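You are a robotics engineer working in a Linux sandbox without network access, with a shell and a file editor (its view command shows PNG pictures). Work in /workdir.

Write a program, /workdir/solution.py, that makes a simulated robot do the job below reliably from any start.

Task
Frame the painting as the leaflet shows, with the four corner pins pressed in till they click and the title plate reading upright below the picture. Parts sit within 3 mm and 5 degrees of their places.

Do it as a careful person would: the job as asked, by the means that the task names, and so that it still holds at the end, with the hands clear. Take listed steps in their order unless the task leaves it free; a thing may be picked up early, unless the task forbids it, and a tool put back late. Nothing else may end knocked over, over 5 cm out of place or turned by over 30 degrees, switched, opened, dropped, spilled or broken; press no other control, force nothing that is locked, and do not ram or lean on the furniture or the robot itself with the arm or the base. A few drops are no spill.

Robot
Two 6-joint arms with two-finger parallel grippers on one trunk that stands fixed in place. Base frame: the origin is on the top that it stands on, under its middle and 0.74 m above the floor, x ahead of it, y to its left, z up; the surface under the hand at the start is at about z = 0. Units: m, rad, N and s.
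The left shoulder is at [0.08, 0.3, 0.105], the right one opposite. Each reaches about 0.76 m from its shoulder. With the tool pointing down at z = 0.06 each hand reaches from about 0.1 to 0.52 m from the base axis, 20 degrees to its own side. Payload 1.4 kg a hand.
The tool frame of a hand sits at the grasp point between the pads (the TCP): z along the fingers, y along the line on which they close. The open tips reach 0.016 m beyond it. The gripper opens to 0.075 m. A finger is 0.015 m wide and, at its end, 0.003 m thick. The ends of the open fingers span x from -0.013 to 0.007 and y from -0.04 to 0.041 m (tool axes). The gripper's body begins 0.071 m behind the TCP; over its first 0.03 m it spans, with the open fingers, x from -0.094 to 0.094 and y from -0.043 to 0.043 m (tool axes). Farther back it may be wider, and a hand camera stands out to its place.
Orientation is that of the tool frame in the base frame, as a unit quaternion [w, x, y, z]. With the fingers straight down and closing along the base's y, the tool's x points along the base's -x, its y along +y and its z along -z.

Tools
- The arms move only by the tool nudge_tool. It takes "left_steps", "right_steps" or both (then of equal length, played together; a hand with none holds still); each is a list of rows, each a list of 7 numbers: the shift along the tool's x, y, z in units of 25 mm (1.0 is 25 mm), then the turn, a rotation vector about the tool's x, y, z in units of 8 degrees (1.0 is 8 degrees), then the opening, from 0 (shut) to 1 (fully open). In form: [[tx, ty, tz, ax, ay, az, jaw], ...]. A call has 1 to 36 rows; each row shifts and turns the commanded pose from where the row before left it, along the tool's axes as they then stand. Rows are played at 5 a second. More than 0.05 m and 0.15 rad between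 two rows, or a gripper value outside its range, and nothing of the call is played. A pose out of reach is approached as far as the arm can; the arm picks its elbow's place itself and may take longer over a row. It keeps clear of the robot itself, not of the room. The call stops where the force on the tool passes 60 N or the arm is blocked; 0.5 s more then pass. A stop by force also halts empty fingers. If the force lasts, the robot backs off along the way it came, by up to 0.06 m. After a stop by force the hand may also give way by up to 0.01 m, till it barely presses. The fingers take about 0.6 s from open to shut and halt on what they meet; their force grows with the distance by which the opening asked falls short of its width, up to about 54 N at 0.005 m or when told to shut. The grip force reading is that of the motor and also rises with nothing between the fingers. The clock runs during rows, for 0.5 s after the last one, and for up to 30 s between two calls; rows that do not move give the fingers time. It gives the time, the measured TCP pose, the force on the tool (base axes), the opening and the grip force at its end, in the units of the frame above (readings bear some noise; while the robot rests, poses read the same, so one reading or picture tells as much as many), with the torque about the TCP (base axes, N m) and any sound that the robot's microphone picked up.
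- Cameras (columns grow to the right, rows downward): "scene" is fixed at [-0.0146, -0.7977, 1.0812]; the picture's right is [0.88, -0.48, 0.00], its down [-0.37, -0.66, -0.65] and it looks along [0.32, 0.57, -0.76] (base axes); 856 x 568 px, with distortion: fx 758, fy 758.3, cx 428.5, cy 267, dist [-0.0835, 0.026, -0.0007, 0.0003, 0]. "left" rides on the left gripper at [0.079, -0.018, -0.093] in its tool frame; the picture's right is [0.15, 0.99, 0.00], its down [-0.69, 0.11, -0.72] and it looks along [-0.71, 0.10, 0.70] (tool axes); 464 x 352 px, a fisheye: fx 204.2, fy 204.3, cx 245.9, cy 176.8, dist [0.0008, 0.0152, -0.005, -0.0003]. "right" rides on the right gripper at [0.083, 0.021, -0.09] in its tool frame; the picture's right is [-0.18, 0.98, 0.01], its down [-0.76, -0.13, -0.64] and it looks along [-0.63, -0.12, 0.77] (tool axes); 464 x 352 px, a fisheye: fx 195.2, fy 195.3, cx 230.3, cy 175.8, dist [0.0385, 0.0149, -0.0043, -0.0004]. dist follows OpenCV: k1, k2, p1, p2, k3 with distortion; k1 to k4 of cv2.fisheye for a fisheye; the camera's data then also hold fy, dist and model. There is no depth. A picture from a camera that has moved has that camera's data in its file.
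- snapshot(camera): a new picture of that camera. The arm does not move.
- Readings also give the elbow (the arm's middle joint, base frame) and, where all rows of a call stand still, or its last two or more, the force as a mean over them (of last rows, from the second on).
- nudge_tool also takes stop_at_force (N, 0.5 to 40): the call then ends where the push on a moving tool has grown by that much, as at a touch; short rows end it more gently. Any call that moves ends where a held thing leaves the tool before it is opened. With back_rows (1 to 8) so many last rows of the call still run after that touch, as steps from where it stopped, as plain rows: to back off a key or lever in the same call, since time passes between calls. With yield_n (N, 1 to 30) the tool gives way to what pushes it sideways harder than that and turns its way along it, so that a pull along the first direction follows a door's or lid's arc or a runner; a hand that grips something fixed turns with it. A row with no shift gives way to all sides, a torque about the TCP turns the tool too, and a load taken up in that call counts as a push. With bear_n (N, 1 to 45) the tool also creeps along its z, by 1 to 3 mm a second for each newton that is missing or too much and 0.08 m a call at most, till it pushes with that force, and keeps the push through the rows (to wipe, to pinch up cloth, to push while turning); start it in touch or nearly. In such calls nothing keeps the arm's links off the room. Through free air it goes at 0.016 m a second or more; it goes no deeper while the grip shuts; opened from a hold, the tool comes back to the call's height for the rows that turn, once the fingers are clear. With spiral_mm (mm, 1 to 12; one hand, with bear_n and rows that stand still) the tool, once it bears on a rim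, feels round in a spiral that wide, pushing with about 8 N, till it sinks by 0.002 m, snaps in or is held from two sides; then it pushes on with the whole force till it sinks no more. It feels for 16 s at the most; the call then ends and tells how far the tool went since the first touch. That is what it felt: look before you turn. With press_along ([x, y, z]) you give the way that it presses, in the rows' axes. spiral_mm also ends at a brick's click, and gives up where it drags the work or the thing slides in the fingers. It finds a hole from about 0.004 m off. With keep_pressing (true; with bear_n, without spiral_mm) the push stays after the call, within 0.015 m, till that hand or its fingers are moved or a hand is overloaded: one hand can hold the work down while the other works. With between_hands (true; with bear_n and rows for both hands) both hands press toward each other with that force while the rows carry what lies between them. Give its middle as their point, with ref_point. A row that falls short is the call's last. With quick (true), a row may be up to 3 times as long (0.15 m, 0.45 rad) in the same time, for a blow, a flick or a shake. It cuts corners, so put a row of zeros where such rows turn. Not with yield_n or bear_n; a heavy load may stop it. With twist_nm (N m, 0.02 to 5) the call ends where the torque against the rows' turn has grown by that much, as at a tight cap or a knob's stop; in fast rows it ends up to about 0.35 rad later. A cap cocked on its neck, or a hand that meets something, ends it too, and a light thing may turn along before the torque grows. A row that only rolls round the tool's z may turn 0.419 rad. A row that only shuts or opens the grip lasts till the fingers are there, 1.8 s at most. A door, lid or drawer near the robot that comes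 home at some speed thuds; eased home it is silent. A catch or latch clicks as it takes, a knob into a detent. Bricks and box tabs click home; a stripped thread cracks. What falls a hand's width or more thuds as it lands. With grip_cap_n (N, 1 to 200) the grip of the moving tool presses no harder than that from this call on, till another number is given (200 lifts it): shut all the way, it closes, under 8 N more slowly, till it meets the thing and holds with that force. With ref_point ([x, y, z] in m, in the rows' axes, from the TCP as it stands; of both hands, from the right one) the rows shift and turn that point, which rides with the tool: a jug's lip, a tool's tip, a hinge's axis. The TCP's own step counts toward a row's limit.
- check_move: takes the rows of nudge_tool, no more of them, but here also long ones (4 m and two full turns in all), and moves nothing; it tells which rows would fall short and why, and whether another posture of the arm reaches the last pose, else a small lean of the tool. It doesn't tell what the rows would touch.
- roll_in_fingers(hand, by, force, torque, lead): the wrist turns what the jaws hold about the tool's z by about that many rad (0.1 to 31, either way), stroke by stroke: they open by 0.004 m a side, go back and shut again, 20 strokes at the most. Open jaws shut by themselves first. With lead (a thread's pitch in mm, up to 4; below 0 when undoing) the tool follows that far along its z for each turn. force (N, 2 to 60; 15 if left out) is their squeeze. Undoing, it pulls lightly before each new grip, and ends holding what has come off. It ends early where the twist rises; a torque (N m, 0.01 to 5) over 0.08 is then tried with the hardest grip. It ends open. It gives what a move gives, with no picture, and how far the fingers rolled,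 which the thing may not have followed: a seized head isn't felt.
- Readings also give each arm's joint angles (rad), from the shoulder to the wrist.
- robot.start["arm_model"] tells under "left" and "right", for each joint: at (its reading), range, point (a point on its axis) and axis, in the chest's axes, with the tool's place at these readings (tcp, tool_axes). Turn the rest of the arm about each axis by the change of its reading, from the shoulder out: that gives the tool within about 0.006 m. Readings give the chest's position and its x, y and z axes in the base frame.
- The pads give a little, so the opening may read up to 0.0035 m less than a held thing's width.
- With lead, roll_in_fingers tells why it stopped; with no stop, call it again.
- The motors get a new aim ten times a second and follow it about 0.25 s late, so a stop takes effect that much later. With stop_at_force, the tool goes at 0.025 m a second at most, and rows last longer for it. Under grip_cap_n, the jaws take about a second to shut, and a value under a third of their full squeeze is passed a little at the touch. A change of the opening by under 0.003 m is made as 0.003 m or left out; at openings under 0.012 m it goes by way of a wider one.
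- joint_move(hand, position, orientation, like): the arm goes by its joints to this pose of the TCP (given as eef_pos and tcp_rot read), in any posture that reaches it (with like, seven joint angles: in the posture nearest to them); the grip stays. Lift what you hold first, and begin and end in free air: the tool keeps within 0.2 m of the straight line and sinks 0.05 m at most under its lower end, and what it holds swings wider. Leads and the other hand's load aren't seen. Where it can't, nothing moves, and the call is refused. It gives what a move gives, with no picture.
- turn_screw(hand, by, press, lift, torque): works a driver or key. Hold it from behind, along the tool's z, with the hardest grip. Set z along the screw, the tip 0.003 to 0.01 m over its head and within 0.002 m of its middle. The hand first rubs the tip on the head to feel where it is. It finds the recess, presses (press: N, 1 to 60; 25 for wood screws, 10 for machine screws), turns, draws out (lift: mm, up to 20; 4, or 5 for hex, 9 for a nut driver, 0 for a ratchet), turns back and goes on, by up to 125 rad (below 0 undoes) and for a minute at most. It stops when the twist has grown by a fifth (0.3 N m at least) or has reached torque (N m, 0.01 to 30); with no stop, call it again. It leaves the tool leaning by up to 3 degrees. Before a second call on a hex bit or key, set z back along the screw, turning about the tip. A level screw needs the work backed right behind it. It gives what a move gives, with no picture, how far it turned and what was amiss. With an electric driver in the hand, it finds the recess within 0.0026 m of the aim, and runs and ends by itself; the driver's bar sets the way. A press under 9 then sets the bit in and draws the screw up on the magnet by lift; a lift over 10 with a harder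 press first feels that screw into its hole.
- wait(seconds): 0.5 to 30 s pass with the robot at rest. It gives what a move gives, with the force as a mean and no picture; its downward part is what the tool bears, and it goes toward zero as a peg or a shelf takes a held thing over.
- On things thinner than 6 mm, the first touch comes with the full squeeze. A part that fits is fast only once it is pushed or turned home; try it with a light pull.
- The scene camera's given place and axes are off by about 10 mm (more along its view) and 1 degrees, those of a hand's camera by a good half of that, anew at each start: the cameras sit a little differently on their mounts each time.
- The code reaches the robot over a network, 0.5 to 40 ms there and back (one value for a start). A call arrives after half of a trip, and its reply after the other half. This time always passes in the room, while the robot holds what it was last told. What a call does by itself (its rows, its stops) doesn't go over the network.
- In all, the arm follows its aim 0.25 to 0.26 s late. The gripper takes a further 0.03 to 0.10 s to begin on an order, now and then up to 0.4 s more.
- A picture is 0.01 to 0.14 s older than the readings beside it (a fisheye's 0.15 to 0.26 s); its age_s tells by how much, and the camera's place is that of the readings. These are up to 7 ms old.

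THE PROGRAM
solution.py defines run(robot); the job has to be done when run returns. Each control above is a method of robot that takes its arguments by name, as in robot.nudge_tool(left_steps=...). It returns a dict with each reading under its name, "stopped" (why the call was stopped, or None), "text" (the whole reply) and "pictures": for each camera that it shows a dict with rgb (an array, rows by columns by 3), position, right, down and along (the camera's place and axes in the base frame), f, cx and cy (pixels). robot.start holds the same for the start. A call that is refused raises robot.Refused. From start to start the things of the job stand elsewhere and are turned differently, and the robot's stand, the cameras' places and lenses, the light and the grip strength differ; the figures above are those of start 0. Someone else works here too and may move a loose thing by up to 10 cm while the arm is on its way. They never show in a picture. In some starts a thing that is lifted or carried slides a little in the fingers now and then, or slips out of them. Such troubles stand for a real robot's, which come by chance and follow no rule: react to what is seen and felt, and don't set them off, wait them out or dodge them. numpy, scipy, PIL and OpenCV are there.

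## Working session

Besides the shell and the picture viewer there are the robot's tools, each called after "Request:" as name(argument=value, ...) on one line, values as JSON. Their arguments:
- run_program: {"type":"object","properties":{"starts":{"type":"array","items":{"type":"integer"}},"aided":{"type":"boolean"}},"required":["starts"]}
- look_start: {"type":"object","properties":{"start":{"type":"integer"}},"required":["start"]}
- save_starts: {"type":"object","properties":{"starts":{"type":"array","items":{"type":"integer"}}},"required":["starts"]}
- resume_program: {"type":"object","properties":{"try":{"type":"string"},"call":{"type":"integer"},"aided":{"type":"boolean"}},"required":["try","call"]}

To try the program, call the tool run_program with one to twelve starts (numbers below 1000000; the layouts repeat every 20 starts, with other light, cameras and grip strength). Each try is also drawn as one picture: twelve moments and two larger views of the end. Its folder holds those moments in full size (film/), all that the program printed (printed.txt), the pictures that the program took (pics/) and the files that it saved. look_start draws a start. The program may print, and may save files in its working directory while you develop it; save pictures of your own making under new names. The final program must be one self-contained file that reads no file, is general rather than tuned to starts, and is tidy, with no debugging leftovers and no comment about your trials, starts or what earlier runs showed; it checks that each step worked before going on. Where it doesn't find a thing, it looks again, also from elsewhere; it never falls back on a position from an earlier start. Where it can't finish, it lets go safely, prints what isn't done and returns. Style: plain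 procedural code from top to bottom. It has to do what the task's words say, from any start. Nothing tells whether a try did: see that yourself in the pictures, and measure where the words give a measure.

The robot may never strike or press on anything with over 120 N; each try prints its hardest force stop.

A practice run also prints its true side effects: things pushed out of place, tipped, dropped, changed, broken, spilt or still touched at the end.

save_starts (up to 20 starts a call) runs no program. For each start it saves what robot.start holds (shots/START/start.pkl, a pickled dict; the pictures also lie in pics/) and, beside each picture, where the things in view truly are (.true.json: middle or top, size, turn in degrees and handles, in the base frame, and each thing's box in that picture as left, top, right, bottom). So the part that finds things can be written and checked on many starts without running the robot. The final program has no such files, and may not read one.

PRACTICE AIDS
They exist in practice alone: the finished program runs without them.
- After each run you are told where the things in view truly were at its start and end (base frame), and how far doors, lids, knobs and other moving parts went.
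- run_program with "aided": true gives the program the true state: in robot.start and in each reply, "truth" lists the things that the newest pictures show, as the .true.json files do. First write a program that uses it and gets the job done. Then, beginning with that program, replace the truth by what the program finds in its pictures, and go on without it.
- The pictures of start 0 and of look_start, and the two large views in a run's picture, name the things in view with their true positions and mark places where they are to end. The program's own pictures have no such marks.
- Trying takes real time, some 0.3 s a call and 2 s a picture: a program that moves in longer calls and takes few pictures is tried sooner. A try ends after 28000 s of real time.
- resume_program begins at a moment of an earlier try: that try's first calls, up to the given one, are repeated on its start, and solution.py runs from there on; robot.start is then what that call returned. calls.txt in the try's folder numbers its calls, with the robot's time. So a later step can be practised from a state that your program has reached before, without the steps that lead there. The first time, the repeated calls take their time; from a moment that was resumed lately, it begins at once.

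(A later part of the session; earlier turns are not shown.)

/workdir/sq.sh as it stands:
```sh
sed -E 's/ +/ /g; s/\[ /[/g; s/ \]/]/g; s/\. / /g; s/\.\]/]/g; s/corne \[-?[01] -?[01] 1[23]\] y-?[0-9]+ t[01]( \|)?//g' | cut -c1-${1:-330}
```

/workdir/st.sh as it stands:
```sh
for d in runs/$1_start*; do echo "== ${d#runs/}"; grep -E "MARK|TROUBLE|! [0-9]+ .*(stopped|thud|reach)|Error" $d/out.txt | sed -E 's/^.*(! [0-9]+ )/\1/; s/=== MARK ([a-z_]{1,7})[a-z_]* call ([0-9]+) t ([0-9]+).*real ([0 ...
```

```bash
cd /workdir && ls && wc -l src/* solution.py && cat build.sh
```

```text
__pycache__
build.sh
cal.py
crop.py
data.py
dev.py
dips.py
e.py
e1.py
e2.py
e3.py
e4.py
e5.py
e6.py
e7.py
e8.py
ed.py
ex
fingers.pkl
geo.py
inhand.pkl
kin.pkl
lib.py
lint.py
o1.txt
o2.txt
par.sh
pics
runs
shots
solution.py
sq.sh
src
src_051
src_055
src_061
src_067
st.sh
start0
t1.py
t10.py
t11.py
t12.py
t13.py
t14.py
t15.py
t16.py
t17.py
t18.py
t2.py
t20.py
t21.py
t21b.py
t22.py
t23.py
t24.py
t25.py
t26.py
t27.py
t28.py
t29.py
t3.py
t30.py
t31.py
t32.py
t33.py
t34.py
t35.py
t36.py
t37.py
t38.py
t39.py
t4.py
t40.py
t41.py
t42.py
t43.py
t44.py
t45.py
t46.py
t47.py
t48.py
t49.py
t5.py
t50.py
t51.py
t52.py
t53.py
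t54.py
t55.py
t56.py
t57.py
t58.py
t59.py
t6.py
t60.py
t61.py
t62.py
t63.py
t64.py
t65.py
t66.py
t67.py
t7.py
t70.py
t71.py
t72.py
t73.py
t74.py
t75.py
t76.py
t77.py
t78.py
t79.py
t8.py
t80.py
t81.py
t82.py
t83.py
t84.py
t85.py
t86.py
t9.py
trk.py
v
vw.py
    40 src/00_head.py
   172 src/10_geometry.py
   110 src/20_room.py
   176 src/30_motion.py
   255 src/40_vision.py
   147 src/50_painting.py
   132 src/55_calibrate.py
   147 src/58_parts.py
    92 src/59_holes.py
   169 src/60_survey.py
   196 src/62_looks.py
   182 src/70_grasps.py
   255 src/72_handling.py
   200 src/80_rails.py
   237 src/84_pins.py
    49 src/90_run.py
  2706 solution.py
  5265 total
#!/bin/bash
# build.sh [experiment.py]: lib.py = all src; solution.py = lib (+ experiment)
cd /workdir; cat src/*.py > lib.py; cat lib.py $@ > solution.py; python3 -m py_compile solution.py
python3 lint.py solution.py
grep -hoE "^def [a-z_]+" lib.py | sort | uniq -d
```

```bash
cd /workdir && cat src/90_run.py && grep -n "150" src/30_motion.py
```

```text
# ---------------------------------------------------------------- the job

def persist(job, step, *arguments):
    """Do a step, and where it goes wrong lay down what is held and begin it again."""
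    for tries_left in range(14, -1, -1):
        try:
            empty_hands(job)
            return step(job, *arguments)
        except Trouble as trouble:
            say("TROUBLE", trouble)  #DEBUG
            if not tries_left:
                raise
        finally:  #DEBUG
            mark(job, step.__name__)  #DEBUG


def withdraw(job):
    """Take both hands, open, clear of the work."""
    for arm in job.arms:
        park(job, arm)
        set_jaw(job, arm, FULL_OPENING)


def frame_painting(job):
    find_painting(job)
    persist(job, calibrate)
    persist(job, survey)
    covered = any(within(put(inv(job.painting) @ part.pose, part.points), MOUNT).any() for part in job.parts if part.pose is not None)
    persist(job, tidy_up)
    if covered:
        persist(job, calibrate)
    persist(job, build_frame, *persist(job, sort_long_rails))
    for sign in sorted(SIGNS):
        persist(job, set_pin, sign)
    persist(job, set_plate)


def run(robot):
    job = make_job(robot)
    try:
        frame_painting(job)
    except (Trouble, robot.Refused) as trouble:
        print(f"Stopped because {trouble}. Not in place: {', '.join(part.name for part in job.parts if not part.done)}.")
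    try:
        persist(job, withdraw)
    except (Trouble, robot.Refused) as trouble:
        print(f"The hands are not clear because {trouble}.")
137:    for attempt in range(150):
```

```bash
cd /workdir && sed -i 's/for attempt in range(150):/for attempt in range(400):/' src/30_motion.py && ./build.sh ex/common.py ex/full.py && cat src/62_looks.py src/80_rails.py
```

```text
def survey(job):
    find_parts(job, look_round(job, job.arms[::-1], NEAR), job.parts)


def search_views(job, views, parts):
    """Search the views for those of the parts that are missing, and make sure of each find by a close look."""
    missing = [part for part in parts if part.pose is None]
    find_parts(job, views, missing)
    for part in missing:
        if part.pose is not None:
            inspect(job, part)


def track_down(job, part):
    """Look for a lost part round its last place, and for a pin also farther on, where its head pointed."""
    level = level_frame(part, part.last)
    level[2, 3] = job.board[2, 3]
    for ahead in (0.04, 0.18) if part.kind == "pin" else (0.0,):
        if part.pose is None:
            patch = put(level, grid((0.13, 0.13), 0.043).reshape(-1, 3) + (ahead, 0, 0))
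            view = close_look(job, np.vstack([patch.mean(0), patch]), 0.22, height=0.08)
            search_views(job, [view] if view else [], [part])
    part.last = None


def find_all(job, parts, rounds=4):
    """Look round, ever more widely, till all the parts are found. In the end, one of them will do."""
    for part in parts:
        if part.pose is None and part.last is not None:
            track_down(job, part)
    sides = job.arms[1:] if parts[0].kind == "pin" else job.arms[::-1]
    searches = [(sides, NEAR), (sides, FAR), (job.arms, NEAR), (job.arms, FAR)]
    for arms, patches in searches[:rounds]:
        if any(part.pose is None for part in parts):
            search_views(job, look_round(job, arms, patches), parts)
    if rounds == len(searches) and all(part.pose is None for part in parts):
        raise Trouble(f"the {parts[0].name} was not found")


def refind(job, part, view, any_way_up):
    """Refine a part's pose in a fresh view, or search the view for it where it has moved. Tells whether it was found."""
    slanting, grazing = on_the_frame(job, part, part.pose), 1 - from_above(view.pose[:3, 3], part.pose[:3, 3])
    if part.is_rail:
        leeway = (5, 5, 4, 10, 2, 2) if slanting else (5, 5, 1.5, 0.5, 1.5, 4)
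    else:
        leeway = (2, 5, 0.8 + 2 * grazing, 0.1, 1, 5) if part.kind == "pin" else (2.5, 2.5, 0.8 + 2 * grazing, 1.5, 2, 3)
    pose, part.score = recognise(job, part, view, part.pose, leeway, 8)
    if part.kind == "pin" and part.score < 0.75:
        guesses = [frame(part.pose[:3, 2] * [along, along, 0]) @ part.pose for along in (-0.012, 0, 0.008, 0.016, 0.024, 0.032)]
        pose, part.score = max((recognise(job, part, view, guess, (4, *leeway[1:]), 8) for guess in guesses), key=lambda found: found[1])
    if any_way_up and (slanting or not part.is_rail or pose[2, 2] < 0.9 or part.score < 0.6):
        pose, part.score = max((pose, 0.9 * part.score), identify(job, [view], part, level_frame(part, part.pose)), key=lambda found: found[1])
    keep("again", job, part, view)  #DEBUG
    if part.score < ENOUGH[part.kind] - max(0.12 * (part.seat is not None), 0.1 * (part.kind == "pin"), 0.3 * grazing * (not part.is_rail)) or is_taken(job, part, pose):
        say("  not at its place", part.name, round(part.score, 2))  #DEBUG
        lose(part)
        find_parts(job, [view], [part])
        return part.pose is not None
    if part.is_rail and not slanting:
        resting = lying(job, part, level_frame(part, pose), round(math.atan2(pose[2, 1], pose[2, 2]) / (np.pi / 2)) * np.pi / 2)
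        if norm(holes_of(job, part, resting) - holes_of(job, part, pose)).max() < 0.006:
            pose, _ = locate(job, part, [view], resting, level_frame(part, resting), (3, 2, 0.05, 0.05, 0.03, 1), 3)
    part.pose, part.last = pose, None
    return True


def advance(part, time):
    """Put a creeping part where it will be at a time."""
    part.pose, part.time = frame(part.creep * min(time - part.time, 60)) @ part.pose, time


def on_the_board(job, point):
    return within(put(inv(job.board), point), BOARD * job.scale)


def free_run(job, pose, things):
    """How far a lying pin can creep head first till one of the things, or from the table the board's edge, stops it; 1 m at most."""
    barriers = things if on_the_board(job, pose[:3, 3]) else things + floors(job)[:1]
    steps, runs = np.r_[np.arange(0, 0.25, 0.004), 1.0], []
    for angle in (-10, 10):
        track = pose[:3, 3] + np.outer(steps + HEAD[-1][1], rot(UP * angle * DEG) @ unit(pose[:3, 2] * [1, 1, 0] + 1e-9))
        runs.append(steps[np.any([within(put(into, track), half[:2]) for into, half in barriers], axis=0) | (steps == 1)][0])
    return max(runs)


def may_stray(job, part):
    """Whether this is a pin that nothing would stop from creeping out of reach, and that has moved or is about to leave the board."""
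    return (part.kind == "pin" and abs(part.pose[2, 2]) < 0.8 and free_run(job, part.pose, fixtures(job)) == 1
            and (part.restless or not on_the_board(job, put(part.pose, 0.06 * UP))))


def find_again(job, part, view, thoroughly=False):
    """Bring a part and what it lies next to up to date by the newest view. A pin that has moved is watched to see whether it creeps."""
    if distance_to(fixtures(job)[0], part.pose[:3, 3]) < 0.06 and in_sight(view, put(job.painting, job.spots * job.scale)).sum() > 100:
        follow_painting(job, view)
    if distance_to(fixtures(job)[-1], part.pose[:3, 3]) < 0.08:
        follow_board(job, view)
    advance(part, job.time)
    expected, unsure = part.pose, part.last is not None
    if not refind(job, part, view, thoroughly):
        return False
    change = norm((part.pose - expected)[:2, 3])
    if part.kind == "pin" and (part.creep.any() or change > 0.006 or unsure):
        before, then = part.pose, job.time
        pause(job, view.arm, 4)
        view = look(job, view.arm.name)
        advance(part, job.time)
        if not refind(job, part, view, False):
            return False
        ahead = level_frame(part, part.pose)[:3, 0]
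        way = (part.pose - before)[:3, 3] @ ahead
        part.creep = ahead * way / (job.time - then) * (way > 0.0013)
        part.restless |= part.creep.any() or change > 0.012
        say("  creep", ((part.pose - before)[:3, 3] * 1000).round(1), round(job.time - then, 1), round(change * 1000))  #DEBUG
    return True


def nearer_arm_first(job, point):
    return sorted(job.arms, key=lambda arm: norm(arm.base - point))


def close_look(job, points, distance, liking=from_above, height=0.05):
    """A view of the points by the nearer arm that is free and can take one, or None."""
    for arm in nearer_arm_first(job, points[0]):
        if arm.held is None:
            if other(job, arm).held is None:
                park(job, other(job, arm))
            view = go_and_look(job, arm, points, distance, liking, height)
            if view is not None:
                return view
    return None


def inspect(job, part):
    """Take a close look at a lying part, and at the plate's face. Returns the view if the part was found in it.

    A creeping pin is put where a hand can meet it, or looked at again if it is about to come to rest against something.
    """
    for tries_left in (2, 1, 0):
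        advance(part, job.time)
        points = put(part.pose, np.vstack([part.middle, part.points[::5]]) * job.scale)
        facing = unit(1.2 * UP + part.pose[:3, 2] * (part.kind == "plate"))
        beside = [thing for thing in clutter(job, part) if distance_to(thing, points[0]) < 0.04 and not part.is_rail]
        view = close_look(job, points, 0.17 if part.is_rail else 0.15,
                          lambda eye, target: unit(eye - target) @ facing - hidden_by(beside, eye, points).mean())
        if view is None:
            lose(part)
        if view is None or not find_again(job, part, view, True):
            return None
        if part.creep.any():
            seconds = free_run(job, part.pose, clutter(job, part)) / norm(part.creep)
            if seconds > 50 or not tries_left:
                advance(part, job.time + min(seconds, 28))
                break
            advance(part, job.time + seconds)
            pause(job, view.arm, seconds + 3)
            part.time = job.time + 5
        elif part.kind != "plate" or part.pose[2, 2] < -0.8 or ink_on(job, part.pose, view, PLATE[:2]) is not None:
            break
    return view


def views_of_painting(job, marks, distance):
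    """Views tied to the canvas that show each of the marks on the frame from two well separated sides."""
    views, rings = [], np.vstack([rim(mark, 0.012, count=12)[:, :3] for mark in marks])
    points = np.vstack([marks.mean(0), rings, put(job.painting, grid(CANVAS * job.scale * 0.7, 0.07).reshape(-1, 3))])

    def liking(eye, target):
        apart = [norm(unit(eye - mark) - unit(view.pose[:3, 3] - mark)) for view in views for mark in marks]
        return 0.5 * min(apart + [0.8]) + min(unit(eye - marks)[:, 2].min(), 0.65)

    for _ in range(4):
        view = close_look(job, points, distance, liking)
        if view is not None and (anchor if views else follow_painting)(job, view):
            views.append(view)
        if np.min(sum(in_sight(view, rings).reshape(len(marks), -1).all(1) for view in views)) >= 2:
            break
    if not views:
        raise Trouble("the painting is out of sight")
    return views


def sort_long_rails(job):
    """Returns the plain long rail and the one that is drilled for the plate."""
    rails = [part for part in job.parts if part.kind == "long"]
    for part in rails:
        find_all(job, [part])
        view = inspect(job, part)
        if view is None:
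            raise Trouble(f"the {part.name} has gone from its place")
        places = grid((0.006, 0.003), 0.001).reshape(-1, 3) + UP * RAIL_HEIGHT * job.scale
        part.drilled = sum(darkness(view, part.pose, places + (x * job.scale, 0, 0), PEG_HOLE) for x in (-PEG_PLACE, PEG_PLACE)).max()
    say("drilled", [round(part.drilled, 2) for part in rails])  #DEBUG
    return sorted(rails, key=lambda part: part.drilled)


# ---------------------------------------------------------------- the rails

SHY, ROLL = 0.012, 22 * DEG


def seat_of(job, kind, side):
    """A rail's place in the painting's frame, on the side where x or y has the given sign."""
    return flat(0, side * CORNER[1] * job.scale, 0, 0) if kind == "long" else flat(side * CORNER[0] * job.scale, 0, 0, np.pi / 2)


def misses(job, part):
    """How far a laid rail's two holes are from their places, in the painting's frame."""
    return holes_of(job, part, inv(job.painting) @ part.pose) - holes_of(job, part, part.seat)


def see_rail(job, part):
    """Measure by its holes how a rail lies at its seat. Returns how far they are from their places."""
    guesses = holes_of(job, part, job.painting @ part.seat)
    views = views_of_painting(job, guesses, 0.16)
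    keep("rail", job, part, views)  #DEBUG
    if part.kind == "long":
        part.pose, score = locate(job, part, views, job.painting @ part.seat, job.painting @ part.seat, (4, 3, 0.05, 0.05, 0.03, 1), 8)
        found = score > 0.45
    else:
        (a, first), (b, second) = (find_hole(views, frame(guess, job.painting[:3, :3]) @ frame((0, -0.006, 0.005)),
                                             HOLE_RADIUS * job.scale, (0.01, 0.018, 0.008)) for guess in guesses)
        along = unit(b - a)
        across = unit(np.cross(UP, along))
        found = min(first, second) >= 2 and abs(norm(b - a) - 2 * part.span * job.scale) < 0.003
        if found:
            part.pose = frame((a + b) / 2, np.c_[along, across, np.cross(along, across)]) @ frame(-UP * RAIL_HEIGHT * job.scale)
    say("  see", part.name, found, (misses(job, part) * 1000).round(1).tolist()); truth(job, "")  #DEBUG
    if not found:
        raise Trouble(f"the {part.name} does not lie as it should")
    return misses(job, part)


def in_the_way(job, part):
    reach = (CORNER + OVERHANG) * job.scale + 0.012
    return gap(moved(part.pose, part_balls(job, part)), [block(job.painting, (-reach[0], -reach[1] - 0.025, -0.03), (*reach, 0.05))]) < 0


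def tidy_up(job):
    """See where the loose pins now are. Lay aside those that may stray and, the uppermost first, what lies where the frame is to be."""
    pins = [part for part in job.parts if part.kind == "pin" and part.seat is None]
    for part in pins:
        if part.pose is not None:
            inspect(job, part)
    find_all(job, pins, 2)
    framed, awkward = all(part.done for part in job.parts if part.is_rail), set()

    def must_move(part):
        return in_the_way(job, part) and not framed or may_stray(job, part) and id(part) not in awkward

    for _ in range(16):
        loose = [part for part in job.parts if part.pose is not None and part.seat is None and must_move(part)]
        if not loose:
            return
        part = max(loose, key=lambda part: part.creep.any() + part.restless + put(part.pose, part.middle)[2])
        if inspect(job, part) and must_move(part):
            takes = ways_to_take(job, part, part.pose, holds_for(job, part))
            needed = part.restless or in_the_way(job, part)
            move = detour(job, part, [way for way in takes if needed or way[0] < 7])
            say("clear", part.name, put(inv(job.board), part.pose[:3, 3]).round(3), needed, takes and round(takes[0][0], 1), move and round(move.cost, 1))  #DEBUG
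            if move and len(part.missed) < 4:
                if take(job, part, move):
                    lay_down(job, move.hold.arm, move.goal)
            elif in_the_way(job, part):
                jostle(job, part)
            else:
                awkward.add(id(part))


def lay_long_rail(job, part, side):
    """Set a long rail down beside the raised canvas and draw it against it with the outer finger."""
    seat = seat_of(job, "long", side)
    arm, goal = fetch(job, [part], lambda part: alike(part, frame((0, side * 0.005, 0.0015)) @ seat))
    bring(job, arm, goal)
    hand, inward = job.painting @ goal @ inv(part.grip), -side * job.painting[:3, 1]
    lower(job, arm, hand)
    let_go(job, arm, 0.005)
    part.pose, part.seat = job.painting @ seat, seat
    slide(job, arm, UP, hand[:3, 3] + 0.001 * UP)
    slide(job, arm, inward, hand[:3, 3] + 0.009 * inward)
    rise(job, arm, -0.003 * inward)


def push_along(job, part, way, distance):
    """Push a laid rail lengthwise by its end. The direction is in the painting's frame."""
    ends = put(inv(job.painting) @ part.pose, np.outer((-1, 1), (part.span + OVERHANG, 0, 0)) * job.scale)
    poke(job, np.r_[ends[np.argmin(ends @ way), :2], 0.011], way, distance)


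def line_up(job, part, side, lapped):
    """Check that a laid long rail lies along the canvas, and draw or push it there where it is a little off and not yet lapped."""
    for attempt in range(7):
        x, y, _ = see_rail(job, part).T
        if abs(x[0]) > 0.016 or np.abs(y).max() > 0.008:
            break
        if abs(x[0]) > (0.006 if lapped else 0.0017 + 0.0005 * attempt):
            push_along(job, part, (-np.sign(x[0]), 0, 0), abs(x[0]) + 0.0008)
        elif (side * y).min() < -0.002:
            draw(job, part, (0, side, 0), 0.002 - (side * y).min())
        elif (side * y).max() > (0.0025 if lapped else 0.0015):
            draw(job, part, (0, -side, 0), 0.002 + (side * y).mean())
        else:
            return
    raise Trouble(f"the {part.name} does not lie along the canvas")


def lap(job, arm, goal, side):
    """Work the held short rail into the long rails' notches: its inner edge feels its way in first and sweeps them into line."""
    part, out, height_error = arm.held, side * job.painting[:3, 0], 0.0
    notches = [side * misses(job, rail)[:, 0].mean() for rail in job.parts if rail.kind == "long"]
    level = frame(axes=(turn(y=side * ROLL) @ goal)[:3, :3])

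    def hand(outward, depth, roll):
        place = side * (CORNER[0] * job.scale + outward), -SHY, (RAIL_HEIGHT + RAIL_HALF * math.sin(roll)) * job.scale - depth + height_error
        return job.painting @ frame(place) @ turn(y=-side * roll) @ level @ inv(part.grip)

    def rep(tag): say("  ", tag, ((put(inv(job.painting) @ hand_now(arm), part.grip[:3, 3]) - (side * CORNER[0] * job.scale, 0, 0)) * 1000).round(1), round(arm.force[2]), end="")  #DEBUG
    touching = hand(max(notches) + 0.005, 0.0085, ROLL)
    lower(job, arm, raised(touching, 0.004), 0.0009)
    for _ in range(9):
        if arm.force[2] < 4.5 and (hand_now(arm) - touching)[2, 3] > -0.0045:
            shift(job, arm, UP * -0.0015)
    height_error = min((hand_now(arm) - touching)[2, 3], 0.002)
    rep("felt")  #DEBUG
    say(round(height_error * 1000, 1), end="")  #DEBUG
    swept = hand(min(notches) - 0.003, 0.005, ROLL)
    slide(job, arm, UP, swept[:3, 3])
    slide(job, arm, -out, swept[:3, 3])
    rep("swept")  #DEBUG
    ahead = frame(out * ((hand_now(arm) - swept)[:3, 3] @ out))
    glide(job, arm, ahead @ hand(min(notches) - 0.0055, 0.0075, ROLL / 2), 0.003)
    glide(job, arm, ahead @ hand(min(notches) - 0.007, 0.0085, 0), 0.003)
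    rep("down")  #DEBUG
    slide(job, arm, UP, hand(0, 0.0075, 0)[:3, 3])
    slide(job, arm, out, hand(0.0025, 0.0075, 0)[:3, 3])
    rep("back")  #DEBUG


def lay_short_rail(job, side):
    """Lap a short rail a little shy of its place, then push it along by its end till it drops flush."""
    seat = seat_of(job, "short", side)
    loose = [part for part in job.parts if part.kind == "short" and not part.done]
    dipped = frame(seat[:3, 3] + (side * 0.004, -SHY, RAIL_HEIGHT * job.scale)) @ turn(y=-side * ROLL) @ turn(z=np.pi / 2)
    arm, goal = fetch(job, loose, lambda part: alike(part, dipped))
    part = arm.held
    bring(job, arm, goal)
    lap(job, arm, goal, side)
    let_go(job, arm)
    rise(job, arm)
    part.seat = seat
    return part


def settle(job, part, side, top, bottom):
    """Coax a lapped short rail down flush: push it along, draw the top rail in under it, or draw it off the canvas's edge."""
    pokes = draws = outward = 0
    while True:
        x, y, z = see_rail(job, part).T
        if z.mean() < 0.0011 and z.max() < 0.002:
            for rail, place in ((bottom, x[0]), (top, x[1])):
                rail.pose = frame(job.painting[:3, 0] * (place - misses(job, rail)[0, 0])) @ rail.pose
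            return
        if z.mean() > 0.0105 or y.mean() > 0.006 or pokes + draws > 5 or outward > 1:
            raise Trouble(f"the {part.name} does not drop into the notches")
        if z.max() < 0.0055:
            draw(job, part, (side, 0, 0), 0.0015)
            outward += 1
        elif z[0] < 0.0055 and pokes > draws:
            draw(job, top, (0, -1, 0), 0.002 + misses(job, top)[:, 1].mean())
            draws += 1
        else:
            push_along(job, part, (0, 1, 0), 0.0017 - y.mean() + 0.0007 * pokes)
            pokes += 1


def build_frame(job, top, bottom):
    """Lay the long rails, then the short ones. Rails that were laid before are checked, and done again where they have shifted."""
    short_rails = [part for part in job.parts if part.kind == "short"]
    for part in short_rails:
        if not (part.done and top.done and bottom.done):
            part.seat, part.done = None, False
    for part, side in ((top, 1), (bottom, -1)):
        tidy_up(job)
        if not part.done:
            lay_long_rail(job, part, side)
        part.done = False
        line_up(job, part, side, any(rail.done for rail in short_rails))
        part.done = True
    for side in (1, -1):
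        tidy_up(job)
        part = next((part for part in short_rails if part.done and side * part.seat[0, 3] > 0), None) or lay_short_rail(job, side)
        part.done = False
        settle(job, part, side, top, bottom)
        part.done = True
```

Request:
run_program(starts=[205,211,212,213,214,215])

```text
start 205: the program ran to its end; ended at 2191 s after 958 calls; force stops 0; side effects: none; picture: runs/069_start205/film.png
truly, at the start (base frame, m): drilled frame rail middle [0.3, 0.179, 0.003], turned 5.0 degrees; long frame rail middle [0.343, 0.25, 0.003], turned 12.0 degrees; short frame rail middle [0.472, -0.287, 0.003], turned 175.0 degrees; short frame rail middle [0.503, -0.354, 0.003], turned -173.0 degrees; title plate middle [0.289, 0.341, 0.003], turned -109.0 degrees; corner pin middle [0.416, -0.448, 0.003], turned 28.0 degrees; corner pin middle [0.24, -0.372, -0.001], turned -153.0 degrees; corner pin middle [0.349, -0.38, 0.003], turned -39.0 degrees; framing board middle [0.379, -0.043, 0.007], turned -84.0 degrees; mounted painting middle [0.379, -0.043, 0.001], turned -84.0 degrees; framing leaflet middle [0.641, -0.017, 0.113], turned -84.0 degrees
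truly, at the end (base frame, m): drilled frame rail middle [0.28, -0.052, 0.012], turned -84.0 degrees; long frame rail middle [0.477, -0.034, 0.012], turned -84.0 degrees; short frame rail middle [0.391, -0.17, 0.012], turned -174.0 degrees; short frame rail middle [0.366, 0.084, 0.012], turned -175.0 degrees; title plate middle [0.28, -0.053, 0.021], turned -84.0 degrees; corner pin middle [0.293, -0.18, 0.015], turned 144.0 degrees; corner pin middle [0.489, -0.161, 0.015], turned -135.0 degrees; corner pin middle [0.268, 0.074, 0.015], turned -132.0 degrees; corner pin middle [0.465, 0.093, 0.015], turned -148.0 degrees; framing board middle [0.379, -0.043, 0.007], turned -84.0 degrees; mounted painting middle [0.379, -0.043, 0.001], turned -84.0 degrees; book middle [0.514, 0.789, 0.243], turned -84.0 degrees

start 211: the program ran to its end; ended at 2183 s after 959 calls; force stops 0; side effects: none; picture: runs/069_start211/film.png
truly, at the start (base frame, m): drilled frame rail middle [0.349, 0.335, 0.008], turned 7.0 degrees; long frame rail middle [0.349, 0.402, 0.008], turned 8.0 degrees; short frame rail middle [0.2, -0.083, 0.008], turned 156.0 degrees; short frame rail middle [0.5, -0.159, 0.008], turned 160.0 degrees; title plate middle [0.398, 0.483, 0.007], turned -110.0 degrees; corner pin middle [0.429, -0.324, 0.007], turned -140.0 degrees; corner pin middle [0.344, -0.123, 0.007], turned 52.0 degrees; corner pin middle [0.458, -0.079, 0.007], turned 20.0 degrees; corner pin middle [0.349, -0.326, 0.007], turned -168.0 degrees; mounted painting middle [0.346, 0.102, 0.005], turned -88.0 degrees; framing board middle [0.346, 0.102, 0.012], turned -88.0 degrees; framing leaflet middle [0.616, 0.111, 0.128], turned -88.0 degrees
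truly, at the end (base frame, m): drilled frame rail middle [0.243, 0.098, 0.017], turned -88.0 degrees; long frame rail middle [0.447, 0.106, 0.017], turned -88.0 degrees; short frame rail middle [0.35, -0.03, 0.017], turned 2.0 degrees; short frame rail middle [0.34, 0.234, 0.017], turned -178.0 degrees; title plate middle [0.243, 0.097, 0.026], turned -87.0 degrees; corner pin middle [0.442, 0.238, 0.02], turned 164.0 degrees; corner pin middle [0.238, 0.229, 0.02], turned -70.0 degrees; corner pin middle [0.453, -0.026, 0.021], turned -61.0 degrees; corner pin middle [0.249, -0.034, 0.02], turned -46.0 degrees; mounted painting middle [0.345, 0.102, 0.005], turned -88.0 degrees; framing board middle [0.346, 0.102, 0.012], turned -88.0 degrees; framing leaflet middle [0.616, 0.111, 0.128], turned -88.0 degrees

start 212: the program ran to its end; ended at 2091 s after 923 calls; force stops 0; side effects: none; picture: runs/069_start212/film.png
truly, at the start (base frame, m): drilled frame rail middle [0.251, 0.166, 0.007], turned 178.0 degrees; long frame rail middle [0.481, 0.232, 0.007], turned 157.0 degrees; short frame rail middle [0.339, -0.257, 0.007], turned 175.0 degrees; short frame rail middle [0.276, -0.294, 0.007], turned 172.0 degrees; title plate middle [0.362, 0.41, 0.002], turned 168.0 degrees; corner pin middle [0.191, -0.328, 0.006], turned 93.0 degrees; corner pin middle [0.235, -0.428, 0.006], turned -11.0 degrees; corner pin middle [0.18, -0.398, 0.006], turned 149.0 degrees; corner pin middle [0.282, -0.195, 0.006], turned -97.0 degrees; framing board middle [0.35, -0.032, 0.011], turned -93.0 degrees; mounted painting middle [0.35, -0.032, 0.004], turned -93.0 degrees; framing leaflet middle [0.614, -0.045, 0.12], turned -93.0 degrees
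truly, at the end (base frame, m): drilled frame rail middle [0.251, -0.03, 0.015], turned 88.0 degrees; long frame rail middle [0.448, -0.036, 0.015], turned 88.0 degrees; short frame rail middle [0.353, 0.095, 0.015], turned 178.0 degrees; short frame rail middle [0.345, -0.161, 0.015], turned 178.0 degrees; title plate middle [0.251, -0.03, 0.025], turned -92.0 degrees; corner pin middle [0.254, 0.098, 0.019], turned 152.0 degrees; corner pin middle [0.452, 0.091, 0.018], turned 54.0 degrees; corner pin middle [0.246, -0.157, 0.018], turned -65.0 degrees; corner pin middle [0.443, -0.164, 0.018], turned -178.0 degrees; framing board middle [0.351, -0.032, 0.011], turned -93.0 degrees; mounted painting middle [0.349, -0.033, 0.004], turned -92.0 degrees

start 213: the program ran to its end; ended at 2138 s after 919 calls; force stops 0; side effects: none; picture: runs/069_start213/film.png
truly, at the start (base frame, m): drilled frame rail middle [0.41, 0.274, 0.004], turned 172.0 degrees; long frame rail middle [0.396, 0.23, 0.004], turned 174.0 degrees; short frame rail middle [0.357, -0.191, 0.004], turned 173.0 degrees; short frame rail middle [0.31, -0.305, 0.004], turned -8.0 degrees; title plate middle [0.381, 0.383, 0.003], turned -88.0 degrees; corner pin middle [0.501, -0.408, -0.001], turned -171.0 degrees; corner pin middle [0.26, -0.43, -0.001], turned 154.0 degrees; corner pin middle [0.212, -0.359, 0.003], turned 135.0 degrees; corner pin middle [0.46, -0.342, 0.003], turned -39.0 degrees; framing board middle [0.387, -0.006, 0.007], turned -97.0 degrees; mounted painting middle [0.387, -0.006, 0.001], turned -97.0 degrees; framing leaflet middle [0.652, -0.03, 0.119], turned -96.0 degrees
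truly, at the end (base frame, m): drilled frame rail middle [0.293, 0.005, 0.012], turned 84.0 degrees; long frame rail middle [0.484, -0.016, 0.012], turned 83.0 degrees; short frame rail middle [0.374, -0.128, 0.012], turned 174.0 degrees; short frame rail middle [0.402, 0.118, 0.012], turned 173.0 degrees; title plate middle [0.293, 0.005, 0.021], turned -96.0 degrees; corner pin middle [0.306, 0.129, 0.015], turned -55.0 degrees; corner pin middle [0.469, -0.139, 0.015], turned 27.0 degrees; corner pin middle [0.278, -0.118, 0.015], turned 173.0 degrees; corner pin middle [0.497, 0.107, 0.015], turned -153.0 degrees; framing board middle [0.387, -0.006, 0.007], turned -97.0 degrees; mounted painting middle [0.388, -0.005, 0.001], turned -97.0 degrees

start 214: the program ran to its end; ended at 2361 s after 995 calls; force stops 0; side effects: none; picture: runs/069_start214/film.png
truly, at the start (base frame, m): drilled frame rail middle [0.33, 0.34, 0.009], turned 179.0 degrees; long frame rail middle [0.407, 0.446, 0.009], turned -5.0 degrees; short frame rail middle [0.365, -0.059, 0.009], turned 175.0 degrees; short frame rail middle [0.41, -0.16, 0.009], turned 1.0 degrees; title plate middle [0.502, 0.485, 0.008], turned -175.0 degrees; corner pin middle [0.312, -0.097, 0.008], turned 105.0 degrees; corner pin middle [0.224, -0.16, 0.008], turned -52.0 degrees; corner pin middle [0.429, -0.252, 0.008], turned -95.0 degrees; corner pin middle [0.203, -0.106, 0.008], turned -115.0 degrees; mounted painting middle [0.383, 0.155, 0.006], turned -95.0 degrees; framing board middle [0.383, 0.155, 0.013], turned -95.0 degrees; framing leaflet middle [0.646, 0.133, 0.127], turned -95.0 degrees
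truly, at the end (base frame, m): drilled frame rail middle [0.283, 0.163, 0.018], turned 85.0 degrees; long frame rail middle [0.482, 0.146, 0.018], turned 85.0 degrees; short frame rail middle [0.372, 0.026, 0.018], turned 175.0 degrees; short frame rail middle [0.393, 0.284, 0.018], turned 175.0 degrees; title plate middle [0.283, 0.163, 0.027], turned -95.0 degrees; corner pin middle [0.493, 0.275, 0.021], turned 58.0 degrees; corner pin middle [0.294, 0.292, 0.021], turned -88.0 degrees; corner pin middle [0.273, 0.034, 0.021], turned -170.0 degrees; corner pin middle [0.472, 0.017, 0.021], turned 146.0 degrees; mounted painting middle [0.383, 0.154, 0.006], turned -95.0 degrees; framing board middle [0.383, 0.155, 0.013], turned -95.0 degrees; framing leaflet middle [0.646, 0.133, 0.127], turned -95.0 degrees

start 215: the program ran to its end; ended at 2051 s after 885 calls; force stops 0; side effects: none; picture: runs/069_start215/film.png
truly, at the start (base frame, m): drilled frame rail middle [0.502, 0.576, 0.008], turned -5.0 degrees; long frame rail middle [0.429, 0.517, 0.008], turned 176.0 degrees; short frame rail middle [0.398, 0.076, 0.008], turned 171.0 degrees; short frame rail middle [0.219, -0.121, 0.006], turned 142.0 degrees; title plate middle [0.432, 0.476, 0.008], turned 3.0 degrees; corner pin middle [0.524, 0.116, 0.008], turned 173.0 degrees; corner pin middle [0.557, 0.047, 0.008], turned 5.0 degrees; corner pin middle [0.429, -0.117, 0.008], turned -152.0 degrees; corner pin middle [0.24, 0.098, 0.008], turned -139.0 degrees; mounted painting middle [0.412, 0.297, 0.006], turned -94.0 degrees; framing board middle [0.412, 0.297, 0.012], turned -94.0 degrees
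truly, at the end (base frame, m): drilled frame rail middle [0.315, 0.304, 0.017], turned 86.0 degrees; long frame rail middle [0.512, 0.291, 0.017], turned 86.0 degrees; short frame rail middle [0.404, 0.171, 0.017], turned 176.0 degrees; short frame rail middle [0.423, 0.424, 0.017], turned 176.0 degrees; title plate middle [0.315, 0.305, 0.026], turned -94.0 degrees; corner pin middle [0.325, 0.431, 0.02], turned 113.0 degrees; corner pin middle [0.521, 0.417, 0.02], turned 151.0 degrees; corner pin middle [0.503, 0.164, 0.02], turned -158.0 degrees; corner pin middle [0.306, 0.178, 0.02], turned -165.0 degrees; mounted painting middle [0.414, 0.297, 0.006], turned -94.0 degrees; framing board middle [0.412, 0.297, 0.012], turned -94.0 degrees; framing leaflet middle [0.675, 0.276, 0.124], turned -94.0 degrees
```

```bash
cd /workdir && bash st.sh 069 | cut -c1-260
```

```text
== 069_start205
calibra@43;survey@66;tidy_up@122;sort_lo@127;build_f@462;set_pin@640;set_pin@769;set_pin@837;set_pin@906;set_pla@955;withdra@958;
t 2191.2 real 1749 cpu 272
== 069_start211
calibra@43;survey@65;tidy_up@171;sort_lo@176;T:short rail does not lie as it should;build_f@399;build_f@593;set_pin@660;set_pin@763;set_pin@831;set_pin@910;set_pla@956;withdra@959;
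t 2183.0 real 1803 cpu 319
== 069_start212
calibra@43;survey@64;tidy_up@149;sort_lo@153;build_f@516;set_pin@591;set_pin@689;set_pin@760;set_pin@847;set_pla@920;withdra@923;
t 2091.0 real 1745 cpu 280
== 069_start213
calibra@43;survey@66;tidy_up@143;sort_lo@148;build_f@540;set_pin@614;set_pin@706;set_pin@772;set_pin@869;set_pla@916;withdra@919;
t 2138.4 real 1710 cpu 306
== 069_start214
calibra@43;survey@64;tidy_up@118;sort_lo@124;! 202 (left hand): the held thing left the tool;T:long rail slipped out of the fingers;build_f@202;! 245 (left hand): the held thing left the tool;T:long rail slipped out of the fingers;build_f@247;build_f@511;set_p
t 2361.0 real 1893 cpu 308
== 069_start215
calibra@43;survey@67;tidy_up@102;sort_lo@106;T:short rail does not lie as it should;build_f@254;build_f@499;set_pin@571;set_pin@650;set_pin@717;set_pin@833;set_pla@882;withdra@885;
t 2050.8 real 1599 cpu 219
```

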